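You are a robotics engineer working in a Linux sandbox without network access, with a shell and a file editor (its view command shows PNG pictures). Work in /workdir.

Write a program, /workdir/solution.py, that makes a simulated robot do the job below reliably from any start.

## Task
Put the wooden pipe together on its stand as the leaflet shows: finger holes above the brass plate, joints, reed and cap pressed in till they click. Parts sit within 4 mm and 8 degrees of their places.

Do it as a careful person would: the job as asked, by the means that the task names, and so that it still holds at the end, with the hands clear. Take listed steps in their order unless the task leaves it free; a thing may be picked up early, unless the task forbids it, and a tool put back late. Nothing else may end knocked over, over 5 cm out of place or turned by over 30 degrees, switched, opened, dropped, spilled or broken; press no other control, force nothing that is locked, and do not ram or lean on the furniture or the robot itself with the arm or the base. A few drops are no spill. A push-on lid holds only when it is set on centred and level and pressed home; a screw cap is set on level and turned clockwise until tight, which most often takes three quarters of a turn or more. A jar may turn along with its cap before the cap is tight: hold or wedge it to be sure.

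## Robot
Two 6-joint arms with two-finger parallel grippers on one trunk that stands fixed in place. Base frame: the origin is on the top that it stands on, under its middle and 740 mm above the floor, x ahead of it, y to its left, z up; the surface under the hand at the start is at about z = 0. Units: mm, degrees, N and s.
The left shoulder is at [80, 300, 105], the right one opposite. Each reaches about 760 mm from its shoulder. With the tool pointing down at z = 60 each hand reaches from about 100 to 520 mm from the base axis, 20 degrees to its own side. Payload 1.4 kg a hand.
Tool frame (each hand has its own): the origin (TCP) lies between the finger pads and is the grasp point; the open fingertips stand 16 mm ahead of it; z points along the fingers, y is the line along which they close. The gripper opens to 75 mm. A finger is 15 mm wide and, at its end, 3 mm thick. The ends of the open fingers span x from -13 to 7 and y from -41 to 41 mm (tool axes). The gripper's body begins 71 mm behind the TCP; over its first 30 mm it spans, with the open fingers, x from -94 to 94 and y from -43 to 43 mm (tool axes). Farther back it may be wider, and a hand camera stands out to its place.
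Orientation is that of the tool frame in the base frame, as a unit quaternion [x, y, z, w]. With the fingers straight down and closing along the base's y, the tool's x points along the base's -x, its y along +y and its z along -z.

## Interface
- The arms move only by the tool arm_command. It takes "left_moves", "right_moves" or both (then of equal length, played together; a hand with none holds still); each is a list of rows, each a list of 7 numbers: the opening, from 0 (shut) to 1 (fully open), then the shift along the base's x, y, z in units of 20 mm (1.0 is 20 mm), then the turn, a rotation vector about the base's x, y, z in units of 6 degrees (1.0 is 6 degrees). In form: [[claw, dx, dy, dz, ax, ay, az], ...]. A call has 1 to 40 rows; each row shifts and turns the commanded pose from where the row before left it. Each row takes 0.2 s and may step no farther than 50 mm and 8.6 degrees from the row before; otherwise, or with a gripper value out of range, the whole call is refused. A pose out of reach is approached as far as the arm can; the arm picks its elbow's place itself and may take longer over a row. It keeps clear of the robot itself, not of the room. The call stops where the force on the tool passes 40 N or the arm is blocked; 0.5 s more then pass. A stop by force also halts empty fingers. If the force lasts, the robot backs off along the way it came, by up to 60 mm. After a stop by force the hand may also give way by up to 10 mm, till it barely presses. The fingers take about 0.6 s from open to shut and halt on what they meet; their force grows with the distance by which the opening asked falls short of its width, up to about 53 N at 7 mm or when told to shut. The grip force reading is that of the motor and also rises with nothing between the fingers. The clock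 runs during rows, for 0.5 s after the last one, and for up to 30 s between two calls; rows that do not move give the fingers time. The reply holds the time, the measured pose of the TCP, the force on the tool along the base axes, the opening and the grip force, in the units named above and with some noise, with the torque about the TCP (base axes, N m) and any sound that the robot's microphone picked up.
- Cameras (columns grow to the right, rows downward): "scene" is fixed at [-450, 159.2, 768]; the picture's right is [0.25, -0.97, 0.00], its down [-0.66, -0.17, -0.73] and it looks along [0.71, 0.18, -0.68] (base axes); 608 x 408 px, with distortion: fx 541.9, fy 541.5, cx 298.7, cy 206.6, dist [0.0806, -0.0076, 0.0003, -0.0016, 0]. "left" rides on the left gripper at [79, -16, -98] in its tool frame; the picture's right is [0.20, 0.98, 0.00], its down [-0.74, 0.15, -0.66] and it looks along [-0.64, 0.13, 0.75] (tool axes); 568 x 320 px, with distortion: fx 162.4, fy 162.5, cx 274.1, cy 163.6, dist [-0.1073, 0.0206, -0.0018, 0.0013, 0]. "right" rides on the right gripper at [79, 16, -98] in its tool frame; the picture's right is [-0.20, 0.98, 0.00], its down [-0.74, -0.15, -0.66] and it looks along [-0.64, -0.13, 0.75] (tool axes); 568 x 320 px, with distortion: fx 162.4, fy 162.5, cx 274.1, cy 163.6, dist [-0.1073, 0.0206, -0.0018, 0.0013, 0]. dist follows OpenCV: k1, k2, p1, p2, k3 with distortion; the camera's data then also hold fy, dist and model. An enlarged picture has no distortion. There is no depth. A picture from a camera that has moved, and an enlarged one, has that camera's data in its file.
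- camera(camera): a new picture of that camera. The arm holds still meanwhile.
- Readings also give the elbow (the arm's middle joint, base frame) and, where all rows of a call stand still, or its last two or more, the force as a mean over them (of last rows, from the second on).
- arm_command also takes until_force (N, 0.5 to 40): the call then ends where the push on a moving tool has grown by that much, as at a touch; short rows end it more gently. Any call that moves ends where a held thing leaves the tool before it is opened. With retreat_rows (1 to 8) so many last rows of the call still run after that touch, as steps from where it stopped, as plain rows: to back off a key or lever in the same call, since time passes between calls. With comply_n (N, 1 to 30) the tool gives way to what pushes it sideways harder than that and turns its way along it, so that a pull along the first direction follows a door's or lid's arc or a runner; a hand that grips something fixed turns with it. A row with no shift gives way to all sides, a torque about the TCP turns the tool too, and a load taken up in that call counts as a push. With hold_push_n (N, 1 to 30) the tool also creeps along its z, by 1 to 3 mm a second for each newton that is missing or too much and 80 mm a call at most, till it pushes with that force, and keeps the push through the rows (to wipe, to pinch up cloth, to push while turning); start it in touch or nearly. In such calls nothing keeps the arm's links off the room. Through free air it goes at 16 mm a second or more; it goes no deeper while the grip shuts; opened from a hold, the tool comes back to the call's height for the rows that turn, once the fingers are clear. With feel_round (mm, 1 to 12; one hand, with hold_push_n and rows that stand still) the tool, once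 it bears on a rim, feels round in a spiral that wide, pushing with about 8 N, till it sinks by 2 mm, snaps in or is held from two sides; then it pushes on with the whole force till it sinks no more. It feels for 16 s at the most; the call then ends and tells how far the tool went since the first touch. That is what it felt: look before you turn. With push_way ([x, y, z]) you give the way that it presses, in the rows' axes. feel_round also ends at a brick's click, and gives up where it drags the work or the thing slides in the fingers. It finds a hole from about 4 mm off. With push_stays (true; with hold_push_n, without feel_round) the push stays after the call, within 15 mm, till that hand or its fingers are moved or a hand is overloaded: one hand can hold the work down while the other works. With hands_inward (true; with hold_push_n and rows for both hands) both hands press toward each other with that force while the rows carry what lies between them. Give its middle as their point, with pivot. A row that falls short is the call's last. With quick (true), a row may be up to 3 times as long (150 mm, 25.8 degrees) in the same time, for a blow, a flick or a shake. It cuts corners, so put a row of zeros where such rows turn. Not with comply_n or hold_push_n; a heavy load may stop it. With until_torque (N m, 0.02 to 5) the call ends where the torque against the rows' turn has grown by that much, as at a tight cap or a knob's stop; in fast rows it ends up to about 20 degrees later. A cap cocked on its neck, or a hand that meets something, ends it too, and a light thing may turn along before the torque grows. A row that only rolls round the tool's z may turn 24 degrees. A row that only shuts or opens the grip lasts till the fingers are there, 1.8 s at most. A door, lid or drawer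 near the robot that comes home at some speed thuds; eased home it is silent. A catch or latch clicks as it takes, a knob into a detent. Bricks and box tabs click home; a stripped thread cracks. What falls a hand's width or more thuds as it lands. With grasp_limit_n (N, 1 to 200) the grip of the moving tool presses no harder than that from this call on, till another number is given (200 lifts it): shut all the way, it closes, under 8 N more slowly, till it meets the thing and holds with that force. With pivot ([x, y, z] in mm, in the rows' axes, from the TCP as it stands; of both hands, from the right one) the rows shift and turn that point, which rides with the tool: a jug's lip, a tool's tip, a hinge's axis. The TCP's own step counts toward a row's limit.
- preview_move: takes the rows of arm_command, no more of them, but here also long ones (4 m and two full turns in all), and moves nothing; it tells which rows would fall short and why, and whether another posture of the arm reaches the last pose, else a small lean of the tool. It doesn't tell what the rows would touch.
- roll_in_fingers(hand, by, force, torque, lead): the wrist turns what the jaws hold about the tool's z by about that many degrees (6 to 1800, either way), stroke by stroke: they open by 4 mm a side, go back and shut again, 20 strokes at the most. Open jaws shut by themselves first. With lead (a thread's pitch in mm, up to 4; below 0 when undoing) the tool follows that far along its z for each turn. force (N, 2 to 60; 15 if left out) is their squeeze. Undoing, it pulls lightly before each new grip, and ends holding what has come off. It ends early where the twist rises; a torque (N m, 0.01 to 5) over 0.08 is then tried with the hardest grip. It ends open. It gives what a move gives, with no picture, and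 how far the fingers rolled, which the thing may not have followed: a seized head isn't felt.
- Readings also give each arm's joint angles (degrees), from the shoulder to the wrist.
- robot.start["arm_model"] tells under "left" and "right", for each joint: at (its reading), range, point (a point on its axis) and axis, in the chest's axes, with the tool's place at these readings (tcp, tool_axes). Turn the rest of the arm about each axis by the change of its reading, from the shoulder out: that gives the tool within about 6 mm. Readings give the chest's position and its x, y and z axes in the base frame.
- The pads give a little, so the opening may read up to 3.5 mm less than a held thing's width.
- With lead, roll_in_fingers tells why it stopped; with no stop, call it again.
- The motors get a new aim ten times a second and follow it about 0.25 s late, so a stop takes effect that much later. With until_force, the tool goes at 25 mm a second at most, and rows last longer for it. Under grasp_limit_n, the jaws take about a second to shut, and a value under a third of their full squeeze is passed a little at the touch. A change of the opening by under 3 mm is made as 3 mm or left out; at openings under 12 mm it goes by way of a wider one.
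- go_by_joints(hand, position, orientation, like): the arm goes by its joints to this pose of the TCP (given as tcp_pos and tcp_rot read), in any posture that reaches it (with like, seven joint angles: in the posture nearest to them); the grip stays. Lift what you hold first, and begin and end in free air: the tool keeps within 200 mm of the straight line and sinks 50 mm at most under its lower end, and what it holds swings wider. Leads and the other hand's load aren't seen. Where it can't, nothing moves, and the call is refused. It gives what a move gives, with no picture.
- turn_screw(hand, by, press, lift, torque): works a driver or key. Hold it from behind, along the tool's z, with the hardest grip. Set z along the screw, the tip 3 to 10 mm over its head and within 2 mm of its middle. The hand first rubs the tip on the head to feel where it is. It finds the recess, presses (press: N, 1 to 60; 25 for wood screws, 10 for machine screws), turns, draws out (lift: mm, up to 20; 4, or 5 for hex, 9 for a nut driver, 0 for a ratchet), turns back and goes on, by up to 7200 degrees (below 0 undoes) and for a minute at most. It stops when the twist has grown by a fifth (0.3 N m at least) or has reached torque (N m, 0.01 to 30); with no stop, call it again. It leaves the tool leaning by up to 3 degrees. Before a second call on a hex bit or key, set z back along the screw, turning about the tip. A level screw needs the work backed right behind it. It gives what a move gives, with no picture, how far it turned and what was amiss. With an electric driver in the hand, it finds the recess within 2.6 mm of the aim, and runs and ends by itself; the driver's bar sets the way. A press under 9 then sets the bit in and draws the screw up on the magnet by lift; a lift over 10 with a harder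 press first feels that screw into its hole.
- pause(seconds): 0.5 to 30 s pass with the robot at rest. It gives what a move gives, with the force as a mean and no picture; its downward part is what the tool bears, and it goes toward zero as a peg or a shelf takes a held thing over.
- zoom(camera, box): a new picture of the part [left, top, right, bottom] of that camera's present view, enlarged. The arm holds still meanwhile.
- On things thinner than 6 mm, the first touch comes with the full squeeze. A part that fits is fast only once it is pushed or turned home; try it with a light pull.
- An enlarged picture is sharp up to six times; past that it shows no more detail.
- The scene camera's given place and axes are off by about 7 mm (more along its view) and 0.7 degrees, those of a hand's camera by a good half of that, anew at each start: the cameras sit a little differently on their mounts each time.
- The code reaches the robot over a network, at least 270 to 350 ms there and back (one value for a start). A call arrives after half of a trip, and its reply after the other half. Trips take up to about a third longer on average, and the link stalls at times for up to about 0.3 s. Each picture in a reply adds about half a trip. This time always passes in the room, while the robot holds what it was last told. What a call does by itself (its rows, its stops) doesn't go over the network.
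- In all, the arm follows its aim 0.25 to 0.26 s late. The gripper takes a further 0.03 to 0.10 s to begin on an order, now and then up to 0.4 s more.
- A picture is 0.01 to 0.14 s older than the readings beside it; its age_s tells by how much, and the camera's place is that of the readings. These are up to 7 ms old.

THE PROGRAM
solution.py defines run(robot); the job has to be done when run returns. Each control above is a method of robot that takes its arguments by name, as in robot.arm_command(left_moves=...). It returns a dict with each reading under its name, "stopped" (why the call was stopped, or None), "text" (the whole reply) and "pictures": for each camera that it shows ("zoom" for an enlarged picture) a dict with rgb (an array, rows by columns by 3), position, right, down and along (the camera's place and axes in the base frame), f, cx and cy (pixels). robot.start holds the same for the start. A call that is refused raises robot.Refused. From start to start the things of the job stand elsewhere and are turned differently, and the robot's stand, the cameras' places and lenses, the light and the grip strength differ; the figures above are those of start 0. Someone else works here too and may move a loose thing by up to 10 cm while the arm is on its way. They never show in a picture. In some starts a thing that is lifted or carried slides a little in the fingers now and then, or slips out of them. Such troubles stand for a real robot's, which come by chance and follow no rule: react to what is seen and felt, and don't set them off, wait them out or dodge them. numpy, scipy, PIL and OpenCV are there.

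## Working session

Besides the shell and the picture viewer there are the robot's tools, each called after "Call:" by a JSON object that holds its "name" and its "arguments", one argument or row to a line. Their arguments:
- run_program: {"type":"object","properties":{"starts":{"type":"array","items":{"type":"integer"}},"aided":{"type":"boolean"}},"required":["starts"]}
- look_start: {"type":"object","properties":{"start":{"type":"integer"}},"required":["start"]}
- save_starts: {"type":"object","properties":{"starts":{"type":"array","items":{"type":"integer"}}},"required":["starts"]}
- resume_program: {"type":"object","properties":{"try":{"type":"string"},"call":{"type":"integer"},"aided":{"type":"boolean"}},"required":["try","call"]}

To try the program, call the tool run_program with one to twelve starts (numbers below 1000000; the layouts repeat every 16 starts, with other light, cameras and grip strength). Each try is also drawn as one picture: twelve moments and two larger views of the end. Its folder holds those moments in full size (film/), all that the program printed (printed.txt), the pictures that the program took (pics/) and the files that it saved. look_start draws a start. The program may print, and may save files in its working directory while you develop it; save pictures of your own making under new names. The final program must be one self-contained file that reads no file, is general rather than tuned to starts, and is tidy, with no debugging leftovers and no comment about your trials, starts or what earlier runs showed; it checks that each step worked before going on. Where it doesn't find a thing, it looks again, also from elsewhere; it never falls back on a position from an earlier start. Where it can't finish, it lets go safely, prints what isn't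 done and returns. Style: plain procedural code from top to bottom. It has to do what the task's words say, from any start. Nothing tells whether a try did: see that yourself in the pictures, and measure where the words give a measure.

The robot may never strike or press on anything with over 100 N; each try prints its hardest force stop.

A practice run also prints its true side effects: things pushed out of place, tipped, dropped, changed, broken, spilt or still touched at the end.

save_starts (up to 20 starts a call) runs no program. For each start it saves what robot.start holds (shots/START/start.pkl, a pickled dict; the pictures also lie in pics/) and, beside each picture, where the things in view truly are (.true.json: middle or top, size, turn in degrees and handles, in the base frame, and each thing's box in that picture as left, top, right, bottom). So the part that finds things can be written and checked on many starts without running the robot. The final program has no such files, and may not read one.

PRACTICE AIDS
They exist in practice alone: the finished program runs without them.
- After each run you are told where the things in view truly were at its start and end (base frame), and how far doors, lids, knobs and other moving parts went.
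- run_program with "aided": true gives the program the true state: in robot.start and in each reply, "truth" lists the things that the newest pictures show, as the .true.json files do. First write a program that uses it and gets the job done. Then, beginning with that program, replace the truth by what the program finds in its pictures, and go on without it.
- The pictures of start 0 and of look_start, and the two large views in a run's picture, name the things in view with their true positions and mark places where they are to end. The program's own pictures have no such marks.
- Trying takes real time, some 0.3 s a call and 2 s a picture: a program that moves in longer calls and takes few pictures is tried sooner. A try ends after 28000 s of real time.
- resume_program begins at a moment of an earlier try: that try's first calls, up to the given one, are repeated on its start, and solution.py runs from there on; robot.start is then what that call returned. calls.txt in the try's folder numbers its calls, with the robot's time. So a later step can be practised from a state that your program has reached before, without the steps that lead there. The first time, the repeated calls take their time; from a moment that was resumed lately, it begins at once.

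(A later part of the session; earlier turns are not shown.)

View /workdir/tmp/m.png

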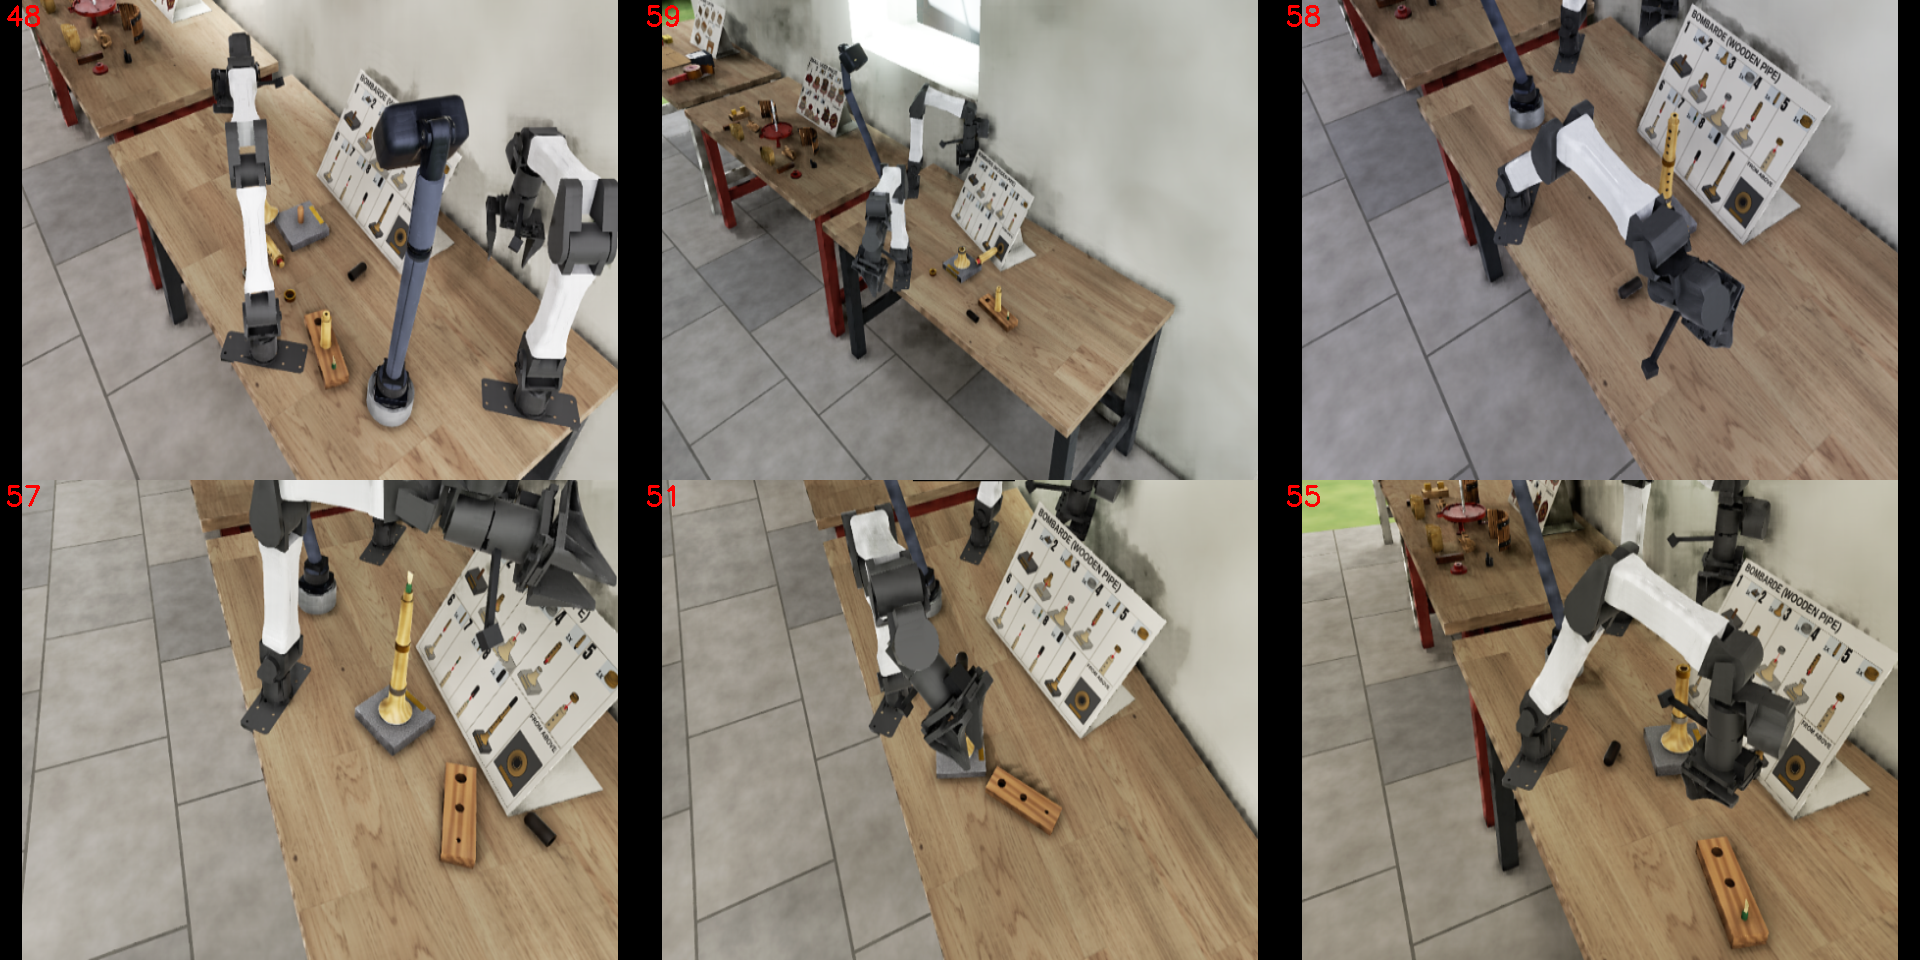

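```bash
cd /workdir && wc -l src/*.py && cat src/a_head.py src/b_shapes.py src/c_arm.py
```

```text
  102 src/a_head.py
  159 src/b_shapes.py
  128 src/c_arm.py
   88 src/d_outline.py
  165 src/e_picture.py
   84 src/f_estimate.py
  104 src/g_find.py
  107 src/h_paths.py
  133 src/i_moves.py
  176 src/j_look.py
  131 src/k_close.py
  219 src/l_grasp.py
  384 src/m_fit.py
   83 src/z_run.py
 2063 total
"""Put the wooden pipe together on its stand.

The things are found by their colours and outlines. Every outline that is seen
also refines a model of how the arm and the cameras differ from their readings,
and all moves are planned in that corrected frame (z = 0 is the table).
Units: mm, degrees, N. Poses are 4 x 4 matrices; most helpers take stacks of them.
"""
from types import SimpleNamespace

import cv2
import numpy as np
from scipy.sparse.csgraph import dijkstra
from scipy.spatial import ConvexHull
from scipy.spatial.transform import Rotation

X, Y, Z = 0, 1, 2
UP = np.array([0.0, 0.0, 1.0])


# ---------------------------------------------------------------- geometry

def unit(v):
    return v / np.maximum(np.linalg.norm(v, axis=-1, keepdims=True), 1e-9)


def flip(matrix):
    return np.swapaxes(matrix, -1, -2)


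def wrap(angle, period=360):
    return (angle + period / 2) % period - period / 2


def bearing(v):
    return np.degrees(np.arctan2(v[..., 1], v[..., 0]))


def pose(rotation, place):
    place = np.asarray(place, float)
    out = np.zeros(np.broadcast_shapes(rotation.shape[:-2], place.shape[:-1]) + (4, 4))
    out[..., :3, :3], out[..., :3, 3], out[..., 3, 3] = rotation, place, 1
    return out


def shift(x, y, z):
    return pose(np.eye(3), np.stack(np.broadcast_arrays(x, y, z), -1))


def turn(axis, angle):
    c, s = np.cos(np.radians(angle)), np.sin(np.radians(angle))
    i, j = (axis + 1) % 3, (axis + 2) % 3
    out = np.zeros(np.shape(angle) + (4, 4)) + np.eye(4)
    out[..., i, i], out[..., i, j], out[..., j, i], out[..., j, j] = c, -s, s, c
    return out


def inverse(T):
    back = flip(T[..., :3, :3])
    return pose(back, -(back @ T[..., :3, 3:])[..., 0])


def carry(T, points):
    """Points of the frame T in its parent frame."""
    return np.asarray(points, float) @ flip(T[..., :3, :3]) + T[..., None, :3, 3]


def moved(T, twist):
    """T shifted by twist[:3] and turned about its own origin by twist[3:]."""
    twist = np.asarray(twist, float)
    spin = Rotation.from_rotvec(twist[..., 3:], degrees=True).as_matrix()
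    return pose(spin @ T[..., :3, :3], T[..., :3, 3] + twist[..., :3])


def gap(T, start):
    """The twist that moves start to T."""
    spin = Rotation.from_matrix(T[..., :3, :3] @ flip(start[..., :3, :3])).as_rotvec(degrees=True)
    return np.concatenate([T[..., :3, 3] - start[..., :3, 3], spin], -1)


def lever(offset):
    """Maps a twist about a point to the same twist about that point plus offset."""
    out = np.zeros(offset.shape[:-1] + (6, 6)) + np.eye(6)
    out[..., :3, 3:] = np.radians(flip(np.cross(np.eye(3), offset[..., None, :])))
    return out


def axes_of(T):
    """Maps a twist in the axes of T to its parent's axes."""
    out = np.zeros(T.shape[:-2] + (6, 6))
    out[..., :3, :3] = out[..., 3:, 3:] = T[..., :3, :3]
    return out


def grid(*values):
    return [a.ravel() for a in np.meshgrid(*values, indexing="ij")]


def ring(radius, height, count=12):
    angle = np.arange(count) * 2 * np.pi / count
    return np.c_[radius * np.cos(angle), radius * np.sin(angle), np.full(count, height)]


# ---------------------------------------------------------------- the things

def lathe(*profile):
    """A turned solid, from its (radius, height) profile, walked anticlockwise."""
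    profile = np.array(profile, float)
    walls = ConvexHull(np.r_[profile, profile * [-1, 1]]).equations
    return {"profile": profile, "walls": walls[walls[:, 0] > -1e-6]}


def block(corners):
    """A convex solid. A ridge holds its two ends and the planes that meet in it."""
    hull = ConvexHull(np.array(corners, float))
    planes = hull.equations
    ridges = [np.r_[hull.points[np.delete(face, k)].ravel(), planes[i], planes[j]]
              for i, face in enumerate(hull.simplices) for k, j in enumerate(hull.neighbors[i])
              if j > i and planes[i, :3] @ planes[j, :3] < 0.9999]
    return {"planes": np.unique(planes.round(6), axis=0), "ridges": np.array(ridges)}


def mirrored(*corners):
    return [(i * x, j * y, z) for x, y, z in corners for i in (1, -1) for j in (1, -1)]


def slab(x, y, height, bevel):
    levels = [(bevel, bevel, 0), (0, bevel, bevel), (bevel, 0, bevel)]
    levels += [(u, v, height - h) for u, v, h in levels]
    return block(mirrored(*[(x - u, y - v, h) for u, v, h in levels]))


def mark(*corners):
    """The border of a patch on a top face."""
    return {"border": np.array(corners + corners[:1], float)}


def stem(low, high, count=5):
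    return np.linspace([0, 0, low], [0, 0, high], count)


def patch(xs, ys, zs):
    return np.column_stack(grid(xs, ys, zs))


def lying(middle, height, tilt=90):
    return shift(0, 0, height) @ turn(Y, tilt) @ shift(0, 0, -middle)


def frame_of(x, y, z):
    return np.array([(x * i, y * j, z) for i in (-1, -0.5, 0, 0.5, 1) for j in (-1, -0.5, 0, 0.5, 1)
                     if max(abs(i), abs(j)) == 1])


def shape(solids, paint, halo, rests):
    """paint: points that show a colour from any side; halo: points just outside;
    rests: the ways it can stand or lie over the origin."""
    corners = np.concatenate([
        np.concatenate([ring(r, h, 6) for r, h in solid["profile"] if r > 0]) if "profile" in solid
        else np.linspace(solid["ridges"][:, :3], solid["ridges"][:, 3:6], 5).reshape(-1, 3)
        for solid in solids if "border" not in solid])
    middle = (corners.min(0) + corners.max(0)) / 2
    return SimpleNamespace(solids=solids, paint=paint, halo=halo, rests=rests, corners=corners, middle=middle,
                           size=np.linalg.norm(corners - middle, axis=1).max(), height=corners[:, 2].max(),
                           turned=all("profile" in solid for solid in solids))


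def sleeve(radius, *heights):
    return np.concatenate([ring(radius, h, 6) for h in heights])


def on_board(us, vs, out=0):
    """Points of the leaflet's sloping board, across it and up it."""
    return carry(shift(0, -94.5, 0) @ turn(X, 60), patch(us, vs, out))


# Mean and spread of brightness, redness and yellowness, against the table's.
COLOURS = {
    "table": ((-0.1, 0, 0), (0.3, 0.04, 0.045)), "white": ((0.28, -0.14, -0.18), (0.25, 0.05, 0.06)),
    "stone": ((0, -0.16, -0.25), (0.25, 0.05, 0.06)), "brass": ((-0.4, 0.09, 0.62), (0.55, 0.13, 0.27)),
    "cherry": ((-0.05, 0.12, 0.15), (0.25, 0.05, 0.06)), "boxwood": ((-0.05, 0.02, 0.29), (0.45, 0.08, 0.13)),
    "steel": ((-0.2, -0.11, -0.13), (0.55, 0.06, 0.08)), "red": ((-0.6, 0.8, 0.1), (0.5, 0.3, 0.2)),
    "green": ((-1.1, -0.45, 0.22), (0.5, 0.25, 0.15)), "cane": ((0.15, -0.05, 0.05), (0.3, 0.05, 0.07)),
    "black": ((-1.2, -0.1, -0.17), (0.45, 0.07, 0.1)), "lit boxwood": ((0.32, -0.06, 0.12), (0.08, 0.035, 0.07))}
STANDING = np.eye(4)
SHAPES = {
    "leaflet": shape(
        [block(np.r_[on_board([-211, 211], [0, 299]), on_board([-211, 211], [3, 299], -1.5)])],
        [("white", on_board([-195, -120, -40, 40, 120, 195], [12, 130, 255]))],
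        np.r_[patch([-180, -90, 0, 90, 180], [-116], 0), on_board([-232, 232], [15, 50])], [STANDING]),
    "stand": shape(
        [slab(60, 60, 22, 1.9), lathe((0, 22), (8.2, 22), (8.2, 67), (6.2, 69), (0, 69)),
         mark((-35, -57, 22.5), (35, -57, 22.5), (35, -44, 22.5), (-35, -44, 22.5))],
        [("stone", np.r_[patch([-48, 48], [-48, 0, 48], 22), patch([-24, 24], [-24, 24, 48], 22)]),
         ("brass", patch([-22, 0, 22], [-50.5], 22))],
        frame_of(76, 76, 11), [STANDING]),
    "rack": shape(
        [slab(85, 28, 24, 1)],
        [("cherry", patch([-78, -32, 32, 78], [-18, 0, 18], 24))],
        np.r_[frame_of(100, 45, 12), patch([-98, 98], [-12, 12], 24)], [STANDING]),
    "bell": shape(
        [lathe((0, 0), (35.1, 0), (35.1, 2.3), (29.1, 8.9), (22.8, 15.4), (17.4, 26.1), (16.5, 36.3), (16.5, 45.7),
               (16.7, 52), (13.2, 52), (13.2, 64), (10.3, 64), (10.3, 40), (0, 40))],
        [("boxwood", np.r_[ring(22, 8, 6), stem(15, 40, 3)])], np.r_[ring(45, 4), ring(27, 45, 6)],
        [STANDING, lying(32, 23.1, 109.5)]),
    "wide ferrule": shape(
        [lathe((14.15, 0), (17, 0), (17, 11.8), (14.15, 11.8))],
        [("steel", np.r_[ring(15.5, 11, 8), ring(15.5, 5, 8)])], ring(25, 6), [STANDING, lying(5.9, 17)]),
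    "thick joint": shape(
        [lathe((0, 0), (6.25, 0), (8.7, 2.9), (8.7, 17.4), (16, 17.4), (16, 20.8), (14.4, 26.4), (12.95, 86.5),
               (13.55, 95), (10.55, 95), (10.55, 107), (8.2, 107), (8.2, 80), (0, 80))],
        [("boxwood", stem(30, 98, 7)), ("red", stem(7, 9, 1))], sleeve(22, 20, 55, 90),
        [lying(53.5, 15, 91), STANDING]),
    "narrow ferrule": shape(
        [lathe((11.6, 0), (14.5, 0), (14.5, 11.8), (11.6, 11.8))],
        [("brass", np.r_[ring(13, 11, 8), ring(13, 5, 8)])], ring(22, 6), [STANDING, lying(5.9, 14.5)]),
    "slim joint": shape(
        [lathe((0, 0), (4.5, 0), (6.7, 2.9), (6.7, 17.4), (13.5, 17.4), (13.5, 20.8), (12.2, 25.8), (11, 86.3),
               (11.7, 95), (8, 95), (8, 107), (4, 107), (4, 90), (0, 90))],
        [("boxwood", stem(30, 98, 7))], sleeve(20, 40, 65, 90), [shift(0, 0, 7), lying(53.5, 12.7, 91)]),
    "reed": shape(
        [lathe((0, 0), (2.6, 0), (2.6, 13), (4.75, 13), (4.75, 22.2), (3.2, 26), (0, 26)),
         block(mirrored((3.8, 0, 26), (0, 2.8, 26), (5.6, 0, 33.8), (0, 1.6, 33.8), (5.9, 0, 43), (0, 0.6, 43)))],
        [("green", stem(17, 21, 2)), ("cane", stem(34, 38, 1))], sleeve(13, 20, 36),
        [shift(0, 0, 11), lying(21.5, 4.8) @ turn(Z, 90)]),
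    "cap": shape(
        [lathe((0, 45), (8.4, 45), (8.4, 1.1), (9.3, 0), (12.05, 0), (11.9, 47.5), (8.55, 53), (0, 53))],
        [("black", stem(8, 45))], np.r_[sleeve(20, 10, 43), stem(-14, 67, 2)], [lying(26.5, 12), STANDING]),
}
LEAFLET_BACK = turn(X, 60)[:3, :3] @ -UP
RACKED = ("slim joint", "reed")
TOPS = {"stand": 22, "rack": 24}  # heights of the flat tops on which a part may come to lie
# Turns after which a thing has nearly the same outline.
TWINS = {"stand": turn(Z, np.arange(0, 360, 90)), "reed": turn(Z, np.arange(0, 180, 30)),
         "cap": np.array([STANDING, shift(0, 0, 53) @ turn(X, 180)])}
# Radius and height of each finger hole. They face a joint's -y, as the plate does the stand's.
HOLES = {"thick joint": [(13.85, 40), (13.35, 60), (12.85, 79)],
         "slim joint": [(11.4, 34), (11.1, 50), (10.8, 66), (10.5, 81)]}


def step(on, seat, entry, clicks):
    """A part goes on another: it meets it at the height entry and is home at seat."""
    return SimpleNamespace(on=on, seat=seat, entry=entry, clicks=clicks)


def hold(width, heights, pinch=(-2, 5), squeeze=60, lowest=0):
    """The fingers take a thing at one of the heights, where it has that width, with their point pinch (x, z).
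    Where their tips would get under the height lowest, they take it a little higher."""
    ways = np.column_stack(np.broadcast_arrays(heights, *pinch, lowest))
    return SimpleNamespace(width=width, height=heights[0], ways=ways, squeeze=squeeze)


STEPS = {
    "bell": step("stand", 24, 69, False), "wide ferrule": step("bell", 52, 64, False),
    "thick joint": step("bell", 46.6, 64, True), "narrow ferrule": step("thick joint", 95, 107, False),
    "slim joint": step("thick joint", 89.6, 107, True), "reed": step("slim joint", 94, 107, True),
    "cap": step("slim joint", 95, 137, True)}
HOLDS = {
    "stand": hold(16.4, [54]), "bell": hold(33, [42]), "wide ferrule": hold(34, [8], (1, 11.5), 30, 2.5),
    "thick joint": hold(27, [42, 56, 70, 82]), "narrow ferrule": hold(29, [8], (1, 11.5), 30, 2.5),
    "slim joint": hold(23, [42, 58, 74], (-2, 7)), "cap": hold(24, [24, 34], (-2, 8)),
    "reed": hold(9.5, [21, 17.5, 17.5, 17.5], ([1, 1, 4.5, -6.5], 12.5), 60, [16.5, 13, 0, 0])}
# ---------------------------------------------------------------- the arm

# Joints: yaw, shoulder, elbow, wrist pitch, wrist swing, roll.
LINKS = [((0, 0, 0), Z), ((20, 0, 0), Y), ((0, 0, 264), Y), ((-60, 0, 245), Y), ((-0.7, 0, 73.7), X), ((0, 0, 0), Z)]
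HAND = (44.5, 0, 166.6)
LOW = np.array([-148, -88, 2, -88, -88, -118])
HIGH = np.array([148, 118, 175, 88, 88, 118])
# Degrees per N m by which a joint trails its aim, and by which it bends unseen by the readings.
GIVE = np.array([0.19, 0.19, 0.155, 5.2, 5.2, 5.2])
FLEX = np.array([0.05, 0.05, 0.105, 0.22, 0.5, 0.5])

# What is calibrated, with what to expect of it: joint offsets (6), shoulder gain and
# sag of three joints (4), then twists of the arm's base, the hand camera and the scene camera.
ERRORS, ERROR_SPREAD = np.array([
    (0, 0.7), (0.3, 0.6), (-0.9, 0.9), (0, 3), (0, 2), (0, 2.6), (0.45, 0.25), (0.18, 0.1), (0.17, 0.12), (0.58, 0.15),
    (0, 10), (0, 4), (-2.5, 3.5), (-0.2, 0.35), (-0.75, 0.4), (0, 0.05),
    *[(0, 3.5)] * 3, *[(0, 0.35)] * 3, *[(0, 7)] * 3, *[(0, 0.6)] * 3]).T
BENDS, BASE, MOUNT, SCENE = slice(0, 10), slice(10, 16), slice(16, 22), slice(22, 28)


def frames(joints, base):
    """The frames of the six links and of the tool."""
    out = [base]
    for j, (offset, axis) in enumerate(LINKS):
        out.append(out[-1] @ shift(*offset) @ turn(axis, joints[..., j]))
    return np.stack(out[1:] + [out[-1] @ shift(*HAND)], -3)


def solve_joints(tool, base):
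    """Joint angles that give a tool pose; nan where it is too far away."""
    wrist = inverse(base) @ tool @ inverse(shift(*HAND))
    yaw = bearing(wrist[..., :3, 3])
    wrist = shift(-20, 0, 0) @ turn(Z, -yaw) @ wrist
    pitch = np.degrees(np.arctan2(wrist[..., 0, 2], wrist[..., 2, 2])) % 360
    swing = -np.degrees(np.arcsin(np.clip(wrist[..., 1, 2], -1, 1)))
    roll = bearing((turn(X, -swing) @ turn(Y, -pitch) @ wrist)[..., 0])
    reach = wrist[..., :3, 3] - turn(Y, pitch)[..., :3, :3] @ LINKS[4][0]
    upper, fore = LINKS[2][0][2], np.hypot(60, 245)
    cosine = ((reach ** 2).sum(-1) - upper ** 2 - fore ** 2) / (2 * upper * fore)
    bend = np.arccos(np.where(np.abs(cosine) < 1, cosine, np.nan))
    shoulder = np.degrees(np.arctan2(reach[..., 0], reach[..., 2])
                          - np.arctan2(fore * np.sin(bend), upper + fore * np.cos(bend)))
    elbow = np.degrees(bend + np.arctan2(60, 245))
    return np.stack([yaw, shoulder, elbow, pitch - shoulder - elbow, swing, roll], -1)


def leeway(joints):
    """Degrees to the nearest joint limit."""
    return np.nan_to_num(np.minimum(joints - LOW, HIGH - joints).min(-1), nan=-99)


def wrist_radius(joints):
    """The wrist's distance from the arm's upright axis. Near that axis the readings are poor."""
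    return np.linalg.norm(frames(joints, np.eye(4))[..., 4, :2, 3], axis=-1)


def joint_twists(chain, point):
    """How a degree of each joint moves the hand about a point (one column for each joint)."""
    axes = np.stack([chain[..., j, :3, axis] for j, (_, axis) in enumerate(LINKS)], -2)
    arms = point[..., None, :] - chain[..., :6, :3, 3]
    return flip(np.concatenate([np.radians(np.cross(axes, arms)), axes], -1))


def bend_terms(joints):
    """Maps the calibration's first ten values to the error of each joint."""
    chain = frames(joints, np.eye(4))
    elbow, wrist, swing = (chain[..., j, :3, 3] for j in (2, 3, 4))
    weights = [(1.0, (elbow + wrist) / 2), (0.45, (wrist + swing) / 2), (0.9, swing + 50 * chain[..., 5, :3, 2])]
    terms = np.zeros(joints.shape + (10,)) + np.eye(6, 10)
    terms[..., 1, 6] = np.radians(joints[..., 1] + 10)
    for k, j in enumerate((2, 3, 4)):
        moment = sum(np.cross(at - chain[..., j, :3, 3], -mass * UP) for mass, at in weights[k:])
        terms[..., j, 7 + k] = (moment * chain[..., j, :3, LINKS[j][1]]).sum(-1) / 100
    return terms


def true_frames(w, joints):
    return frames(joints + bend_terms(joints) @ w.errors[BENDS], moved(w.base, w.errors[BASE]))


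def true_tool(w, joints):
    return true_frames(w, joints)[..., -1, :, :]


def joints_for(w, tool):
    """The joint readings at which the tool truly has this pose."""
    true = joints = solve_joints(tool, moved(w.base, w.errors[BASE]))
    for _ in range(2):
        joints = true - bend_terms(joints) @ w.errors[BENDS]
    return joints


def aim(azimuth, tilt):
    """The tool leaning from straight down toward an azimuth, with the fingers closing level."""
    return turn(Z, azimuth) @ turn(Y, 180 - tilt)


def beads(start, end, count):
    return np.linspace(start, end, count)


# The robot as balls (x, y, z, radius): one finger when shut, the gripper, and the links.
FINGER = np.concatenate([beads((7 - r, r, z, r), (x + r, r, z, r), count) for x, z, r, count in (
    (-9, 13.5, 2.5, 3), (-12, 8, 3, 3), (-17, 1, 4, 3), (-23, -8, 5.5, 3), (-33, -19, 7.5, 3),
    (-46, -32, 10.5, 3), (-66, -45, 14, 3), (-96, -62, 18, 4))])
GRIPPER = np.r_[
    np.c_[patch([-80, -46, -12], [-24, 24], -90), np.full(6, 22)],
    beads((-44.5, 0, -110, 34), (-44.5, 0, -170, 38), 3), beads((0, 0, -120, 8), (60, 0, -108, 8), 5)]
FOREARM = np.r_[beads((0, 0, 0, 48), (-60, 0, 60, 40), 2), beads((-60, 0, 105, 32), (-60, 0, 245, 38), 4)]
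UPPER_ARM = beads((0, 0, 0, 45), (0, 0, 220, 38), 6)
WRIST = np.array([(0, 0, 35, 38), (0, 0, 74, 42), (-35, 0, 74, 40)])


def placed(T, balls):
    centres = carry(T, balls[:, :3])
    return np.concatenate([centres, np.broadcast_to(balls[:, 3:], centres.shape[:-1] + (1,))], -1)


def finger_balls(opening):
    finger = FINGER + [0, opening / 2, 0, 0]
    return np.r_[finger, finger * [1, -1, 1, 1]]


def body_balls(w, chain):
    """Gripper, camera, wrist, forearm and upper arm."""
    gripper = np.r_[GRIPPER, [[*w.mount[:3, 3] + [6, 0, -7], 21]]]
    parts = ((6, gripper), (3, WRIST), (2, FOREARM), (1, UPPER_ARM))
    return np.concatenate([placed(chain[..., j, :, :], balls) for j, balls in parts], -2)
```

```bash
cd /workdir && cat src/d_outline.py src/e_picture.py src/f_estimate.py
```

```text
# ---------------------------------------------------------------- outlines

def behind_lathe(profile, points, eye):
    ray = eye - points
    length = np.linalg.norm(ray, axis=1, keepdims=True)
    ray = ray / length
    (r, h), (dr, dh) = profile.T, (np.roll(profile, -1, 0) - profile).T
    dh = np.where(np.abs(dh) < 1e-3, 1e-3, dh)
    start, rate = (points[:, 2:] - h) / dh, ray[:, 2:] / dh
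    radius, growth = r + dr * start, dr * rate
    a = (ray[:, :2] ** 2).sum(1, keepdims=True) - growth ** 2
    b = (ray[:, :2] * points[:, :2]).sum(1, keepdims=True) - radius * growth
    square = b * b - a * ((points[:, :2] ** 2).sum(1, keepdims=True) - radius ** 2)
    t = (np.multiply.outer([1, -1], np.sqrt(np.abs(square))) - b) / np.where(np.abs(a) < 1e-12, 1e-12, a)
    return ((square > 0) & (t > 1.5) & (t < length) & (np.abs(start + rate * t - 0.5) <= 0.5)).any((0, 2))


def behind_block(planes, points, eye):
    rate = unit(eye - points) @ planes[:, :3].T
    t = -(points @ planes[:, :3].T + planes[:, 3]) / np.where(np.abs(rate) < 1e-9, 1e-9, rate)
    enter, leave = np.where(rate < 0, t, -1e9).max(1), np.where(rate >= 0, t, 1e9).min(1)
    return (leave > np.maximum(enter, 0) + 0.7) & (enter < np.linalg.norm(eye - points, axis=1))


def behind_solids(solids, points, eye):
    hidden = np.zeros(len(points), bool)
    for solid in solids:
        if "profile" in solid:
            hidden |= behind_lathe(solid["profile"], points, eye)
        elif "planes" in solid:
            hidden |= behind_block(solid["planes"], points, eye)
    return hidden


def behind_balls(balls, points, eye):
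    """For each point and ball, whether the ball hides the point."""
    offset, ray = balls[:, :3] - eye, points - eye
    along = np.clip(ray @ offset.T / (ray ** 2).sum(1, keepdims=True), 0, 1)
    return ((along[..., None] * ray[:, None] - offset) ** 2).sum(2) < balls[:, 3] ** 2


def dotted(starts, ends, step):
    """Points along straight lines, with their directions."""
    counts = np.maximum(1, (np.linalg.norm(ends - starts, axis=1) / step).astype(int))
    line = np.repeat(np.arange(len(counts)), counts)
    share = (np.arange(counts.sum()) - (np.cumsum(counts) - counts)[line] + 0.5) / counts[line]
    return starts[line] + (ends - starts)[line] * share[:, None], unit(ends - starts)[line]


def lathe_edges(profile, eye, step):
    following = np.roll(profile, -1, 0)
    normals = unit(following - profile)[:, ::-1] * [1, -1]
    distance, facing = np.hypot(*eye[:2]) + 1e-6, np.arctan2(eye[1], eye[0])
    edges = []
    for (r, h), (r2, h2), normal, before in zip(profile, following, normals, np.roll(normals, 1, 0)):
        cosine = (r - normal[1] / normal[0] * (eye[2] - h)) / distance if normal[0] > 0.05 else 1
        if abs(cosine) < 1:
            angle = facing + np.arccos(cosine) * np.array([1, -1])
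            out = np.c_[np.cos(angle), np.sin(angle), [0, 0]]
            edges.append(dotted(out * r + UP * h, out * r2 + UP * h2, step))
        if r > 0:
            rim = ring(r, h, max(8, int(2 * np.pi * r / step)))
            view = np.c_[rim[:, :2] @ eye[:2] / r - r, eye[2] - rim[:, 2]]
            first, second = view @ before > 0, view @ normal > 0
            convex = before[0] * normal[1] > before[1] * normal[0]
            keep = (first & second & (before @ normal < 0.75)) | ((first ^ second) & convex)
            edges.append((rim[keep], np.cross(UP, rim[keep]) / r))
    return edges


def outline(name, eye, step):
    """Points on the edges of a thing that show from eye (in its frame), and the edges' directions."""
    edges = []
    for solid in SHAPES[name].solids:
        if "profile" in solid:
            edges += lathe_edges(solid["profile"], eye, step)
        elif "border" in solid:
            if unit(eye - solid["border"][0])[2] > 0.2:
                edges.append(dotted(solid["border"][:-1], solid["border"][1:], step))
        else:
            ridges = solid["ridges"]
            first, second = ridges[:, 6:10] @ [*eye, 1] > 0, ridges[:, 10:] @ [*eye, 1] > 0
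            sharp = (ridges[:, 6:9] * ridges[:, 10:13]).sum(1) < 0.5
            ridges = ridges[(first ^ second) | (first & second & sharp)]
            edges.append(dotted(ridges[:, :3], ridges[:, 3:6], step))
    points, directions = (np.concatenate(part) for part in zip(*edges))
    shown = ~behind_solids(SHAPES[name].solids, points, eye)
    return points[shown], directions[shown]
# ---------------------------------------------------------------- pictures

TONES = np.array([[1 / 3, 1 / 3, 1 / 3], [1.2, -1.2, 0], [0.6, 0.6, -1.2]], np.float32)
SHADES = np.array([[1 / 3, 1 / 3, 1 / 3], [1, -1, 0], [0, 1, -1]], np.float32)
TABLE = patch(np.arange(150, 451, 15), np.arange(-450, 451, 15), 0)
TINTS = np.arange(-0.05, 0.41, 0.01)


def given_pose(raw):
    axes = np.array([raw["right"], raw["down"], raw["along"]]).T
    return pose(Rotation.from_matrix(axes).as_matrix(), raw["position"])


def read_picture(w, raw, by_hand):
    """An undistorted picture with its edge maps and the posture it was taken in."""
    joints = solve_joints(given_pose(raw) @ inverse(w.mount), w.base) if by_hand else w.joints
    tones = cv2.GaussianBlur(25 * np.sqrt(raw["rgb"].astype(np.float32) + 10) @ TONES.T, (0, 0), 0.8)
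    dx, dy = cv2.Sobel(tones, -1, 1, 0) / 8, cv2.Sobel(tones, -1, 0, 1) / 8
    grain = np.dstack([(dx * dx - dy * dy).sum(2), (2 * dx * dy).sum(2)])
    grain /= np.linalg.norm(grain, axis=2, keepdims=True) + 40
    pic = SimpleNamespace(rgb=raw["rgb"], tones=tones, grain=cv2.GaussianBlur(grain, (0, 0), 1.2), focal=raw["f"],
                          centre=np.array([raw["cx"], raw["cy"]]), by_hand=by_hand, joints=joints,
                          opening=w.opening, colours=None)
    pic.tint = table_tint(w, pic)
    return pic


def table_tint(w, pic):
    """The redness and yellowness that a camera gives the table: the commonest warm ones that it has seen there."""
    uv = pixels(pic, carry(inverse(camera_of(w, pic.joints, pic.by_hand)), TABLE))
    seen = np.log(sample(pic.rgb, uv[within(pic, uv)]) + 12.0) @ SHADES[1:].T
    w.tints[int(pic.by_hand)] += np.histogram2d(*seen.T, [np.r_[TINTS, 0.41] - 0.005] * 2)[0]
    tints = np.column_stack(grid(TINTS, TINTS))
    counts = cv2.GaussianBlur(w.tints[int(pic.by_hand)], (0, 0), 1.5).ravel()
    return tints[np.argmax(counts * np.exp(6 * np.minimum(tints.sum(1), 0.45)))]


def camera_of(w, joints, by_hand=True):
    by_hand = np.asarray(by_hand)[..., None, None]
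    return np.where(by_hand, true_tool(w, joints) @ moved(w.mount, w.errors[MOUNT]), moved(w.scene, w.errors[SCENE]))


def pixels(pic, points):
    """Where points of the camera's frame show."""
    return points[..., :2] / np.maximum(points[..., 2:], 1e-3) * pic.focal + pic.centre


def within(pic, uv, border=3):
    return ((uv > border) & (uv < np.array(pic.rgb.shape[1::-1]) - 1 - border)).all(-1)


def sample(image, uv):
    flat = np.clip(uv, -1e4, 1e4).reshape(-1, 2).astype(np.float32)
    rows = np.resize(flat, (len(flat) // 1024 + 1, 1024, 2))
    values = cv2.remap(image, rows, None, cv2.INTER_LINEAR).reshape(rows.shape[0] * 1024, -1)
    return values[:len(flat)].reshape(uv.shape[:-1] + image.shape[2:])


def in_sight(w, name, points, eye, joints, opening):
    """Which points of a thing are hidden neither by the robot nor by other things."""
    balls = robot_balls(w, joints, opening)
    hidden = behind_balls(balls[np.linalg.norm(balls[:, :3] - eye, axis=1) > balls[:, 3] + 15], points, eye).any(1)
    for other in w.things:
        T, form = place_of(w, other), SHAPES[other]
        if other != name and behind_balls(np.c_[carry(T, [form.middle]), form.size], points, eye).any():
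            hidden |= behind_solids(form.solids, carry(inverse(T), points), carry(inverse(T), [eye])[0])
    return ~hidden


def robot_balls(w, joints, opening):
    chain = true_frames(w, joints)
    return np.r_[placed(chain[-1], finger_balls(opening)), body_balls(w, chain), w.idle] + [0, 0, 0, 1.5]


def shown_edges(w, pic, name, seen):
    """The outline of a thing whose pose in the camera's frame is seen, and the share of it that shows."""
    camera = camera_of(w, pic.joints, pic.by_hand)
    step = max(3 * np.linalg.norm(seen[:3, 3]) / pic.focal, SHAPES[name].size / 30)
    points, directions = outline(name, inverse(seen)[:3, 3], step)
    keep = within(pic, pixels(pic, carry(seen, points)))
    keep[keep] = in_sight(w, name, carry(camera @ seen, points[keep]), camera[:3, 3], pic.joints, pic.opening)
    return points[keep], directions[keep], keep.sum() / max(len(keep), 1)


def edges_in_picture(pic, seen, points, directions):
    """Pixels and normals of edge points."""
    uv = pixels(pic, carry(seen, points))
    return uv, unit(pixels(pic, carry(seen, points + 0.05 * directions)) - uv)[..., ::-1] * [1, -1]


def grain_match(pic, uv, normals):
    """How well the picture's edges run along an outline."""
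    doubled = np.stack([normals[..., 0] ** 2 - normals[..., 1] ** 2, 2 * normals.prod(-1)], -1)
    return (sample(pic.grain, uv) * doubled).sum(-1).mean(-1)


def nearest_edges(pic, uv, normals, reach):
    """The offset along each normal to the likeliest edge, and a weight for it."""
    steps = np.arange(-reach - 2, reach + 3)
    line = uv[:, None] + normals[:, None] * steps[:, None]
    aside = normals[:, None, ::-1] * [1.5, -1.5]
    tones = sample(pic.tones, np.array([line - aside, line, line + aside])).mean(0)
    slope = np.linalg.norm(tones[:, 2:] - tones[:, :-2], axis=2) / 2
    here, steps = slope[:, 1:-1], steps[2:-2]
    merit = (here >= slope[:, :-2]) * (here >= slope[:, 2:]) * here / (here + 12) * np.exp(-(steps / reach) ** 2)
    best, row = merit.argmax(1), np.arange(len(uv))
    a, b, c = (slope[row, best + k] for k in range(3))
    offsets = steps[best] + np.clip(0.5 * (a - c) / np.minimum(a - 2 * b + c, -1e-6), -0.5, 0.5)
    return offsets, (merit[row, best] > 0) * within(pic, uv) * b * b / (b * b + 16)


def slide(pic, seen, uv, normals, reach):
    """Swings a pose about the camera to where its outline matches best."""
    steps = np.arange(-(reach // 2), reach // 2 + 1) * 2.0
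    shifts = np.column_stack(grid(steps, steps))
    every = len(uv) // 120 + 1
    merit = grain_match(pic, uv[::every] + shifts[:, None], normals[::every])
    best = shifts[np.argmax(merit * (1 - 0.15 * (shifts ** 2).sum(1) / reach ** 2))]
    rays = unit(np.c_[(uv.mean(0) + [[0, 0], best] - pic.centre) / pic.focal, [1, 1]])
    return pose(Rotation.from_rotvec(np.cross(*rays)).as_matrix(), [0, 0, 0]) @ seen


def swim(pic, seen, spread, point):
    """By how many pixels a point of a thing may be off."""
    slopes = np.c_[np.eye(2), -point[:2] / point[2]] @ lever(point - seen[:3, 3])[:3] * pic.focal / point[2]
    return 3 * np.sqrt(np.linalg.eigvalsh(slopes @ spread @ slopes.T)[-1])


def fit_outline(w, pic, name, expected, spread, farthest=60):
    """Fits a thing's outline, from its expected pose in the camera's frame and that pose's covariance."""
    seen, form = expected, SHAPES[name]
    points, directions, share = shown_edges(w, pic, name, seen)
    if len(points) < 14:
        return None
    reach = int(min(swim(pic, seen, spread, carry(seen, points).mean(0)), farthest))
    if reach > 5:
        seen = slide(pic, seen, *edges_in_picture(pic, seen, points, directions), reach)
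    prior = np.linalg.inv(spread)
    for k, reach in enumerate([8, 8, 6] * (reach > 10) + [5, 4, 3, 3, 2, 2, 2]):
        if k % 3 == 1:
            points, directions, share = shown_edges(w, pic, name, seen)
            if len(points) < 14:
                return None
        uv, normals = edges_in_picture(pic, seen, points, directions)
        offsets, weights = nearest_edges(pic, uv, normals, reach)
        at = carry(seen, points)
        slopes = np.c_[normals, -(normals * at[:, :2]).sum(1) / at[:, 2]] * pic.focal / at[:, 2:]
        slopes = np.c_[slopes, np.radians(np.cross(at - seen[:3, 3], slopes))]
        step, pull = np.zeros(6), prior @ gap(expected, seen)
        for _ in range(3):
            trust = weights / (1 + ((offsets - slopes @ step) / (0.35 * reach)) ** 2) / reach
            information = slopes.T @ (slopes * trust[:, None])
            step = np.linalg.solve(information + prior, slopes.T @ (trust * offsets) + pull)
        before, seen = seen, moved(seen, step)
    middle, distance = at.mean(0), np.linalg.norm(at.mean(0))
    depth = unit(middle) * distance * (0.004 + 0.3 / np.linalg.norm(uv.std(0)))
    floor = np.diag([(0.1 + 0.001 * distance) ** 2] * 3 + [0.4 ** 2] * 3) * (50 if form.size > 200 else 1)
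    floor[:3, :3] += np.outer(depth, depth)
    back = lever(before[:3, 3] - middle)
    information += 1e-4 * np.eye(6)
    return SimpleNamespace(
        seen=seen, about=before, offset=np.linalg.solve(information, slopes.T @ (trust * offsets)),
        information=np.linalg.inv(np.linalg.inv(information) + back @ floor @ back.T), share=share, count=len(uv),
        score=np.mean(weights * (np.abs(offsets - slopes @ step) < 1)), grain=grain_match(pic, uv, normals),
        joints=pic.joints, by_hand=pic.by_hand)
# ---------------------------------------------------------------- where everything is

def clear_estimate(w):
    """things names each known thing's spot; faced holds those of which it is known which way they face."""
    w.errors, w.spread = ERRORS, np.diag(ERROR_SPREAD ** 2)
    w.things, w.spots, w.sightings, w.lost, w.faced = {}, [], [], {}, set()


def new_spot(name, T, slack, held=False):
    """An estimate of a thing's pose, unsure by slack; a held thing's pose is in the tool's frame."""
    arm = lever(-T[:3, :3] @ SHAPES[name].middle)
    spin = np.r_[0, 0, 0, T[:3, 2]] * SHAPES[name].turned  # an outline tells nothing of this turn
    root = arm @ (np.eye(6) - np.outer(spin, spin)) @ np.diag(slack)
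    spread = root @ root.T + 0.1 * np.outer(spin, spin)
    return SimpleNamespace(pose=T, guess=T, slack=slack, spread=spread, prior=np.linalg.inv(spread), held=held,
                           coupling=np.zeros((6, len(ERRORS))), views=0)


def note(w, name, T, slack, held=False):
    """Starts a fresh estimate of a thing's pose."""
    w.spots.append(new_spot(name, T, slack, held))
    w.things[name] = len(w.spots) - 1
    w.lost.pop(name, None)


def spot_of(w, name):
    return w.spots[w.things[name]]


def place_of(w, name):
    spot = spot_of(w, name)
    return true_tool(w, w.joints) @ spot.pose if spot.held else spot.pose


def predict(w, joints, by_hand, poses, held):
    """Poses in the camera's frame, with their slopes by the calibration and by the poses themselves."""
    chain, camera = true_frames(w, joints), camera_of(w, joints, by_hand)
    by_hand, held = (np.asarray(flag, float)[..., None, None] for flag in (by_hand, held))
    tool = chain[..., -1, :, :]
    thing = np.where(held, tool @ poses, poses)
    at = thing[..., :3, 3]
    by_arm = np.concatenate([joint_twists(chain, at) @ bend_terms(joints), lever(at - w.base[:3, 3])], -1)
    by_camera = lever(at - camera[..., :3, 3])
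    slopes = [by_arm * (held - by_hand), -by_hand * by_camera @ axes_of(tool), (by_hand - 1) * by_camera]
    to_camera = flip(axes_of(camera))
    return (inverse(camera) @ thing, to_camera @ np.concatenate(slopes, -1),
            to_camera @ np.where(held, axes_of(tool), np.eye(6)))


def expect(w, pic, spot):
    """A thing's pose in the camera's frame, and its covariance."""
    seen, by_errors, by_pose = predict(w, pic.joints, pic.by_hand, spot.pose, spot.held)
    by_errors = by_errors - by_pose @ spot.coupling
    spread = by_errors @ w.spread @ by_errors.T + by_pose @ spot.spread @ by_pose.T
    return seen, spread + np.diag([0.5] * 3 + [0.4] * 3) ** 2


def adjust(w):
    """Robust least squares over all sightings, for the calibration and all poses."""
    if not w.sightings:
        return
    index, joints, by_hand, about, offset, information = (
        np.array([getattr(s, key) for s in w.sightings])
        for key in ("spot", "joints", "by_hand", "about", "offset", "information"))
    poses, guesses, priors, held = (
        np.array([getattr(s, key) for s in w.spots]) for key in ("pose", "guess", "prior", "held"))
    count = len(ERRORS)
    for tolerance in (1000, 60, 15, 15):
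        seen, by_errors, by_pose = predict(w, joints, by_hand, poses[index], held[index])
        miss = (offset - gap(seen, about))[..., None]
        slopes = np.concatenate([by_errors, by_pose, miss], -1)
        sums = np.zeros((len(poses), count + 7, count + 7))
        np.add.at(sums, index, flip(slopes) @ (information / (1 + flip(miss) @ information @ miss / tolerance)) @ slopes)
        own = np.linalg.inv(sums[:, count:-1, count:-1] + priors)
        coupling = own @ sums[:, count:-1, :count]
        pull = sums[:, count:-1, -1:] + priors @ gap(guesses, poses)[..., None]
        shared = (sums[:, :count, :count] - sums[:, :count, count:-1] @ coupling).sum(0)
        w.spread = np.linalg.inv(shared + np.diag(ERROR_SPREAD ** -2.0))
        step = w.spread @ ((sums[:, :count, -1:] - flip(coupling) @ pull).sum(0)[:, 0]
                           + (ERRORS - w.errors) / ERROR_SPREAD ** 2)
        w.errors = w.errors + step
        poses = moved(poses, (own @ pull)[..., 0] - coupling @ step)
    for spot, *values in zip(w.spots, poses, own, coupling):
        spot.pose, spot.spread, spot.coupling = values
```

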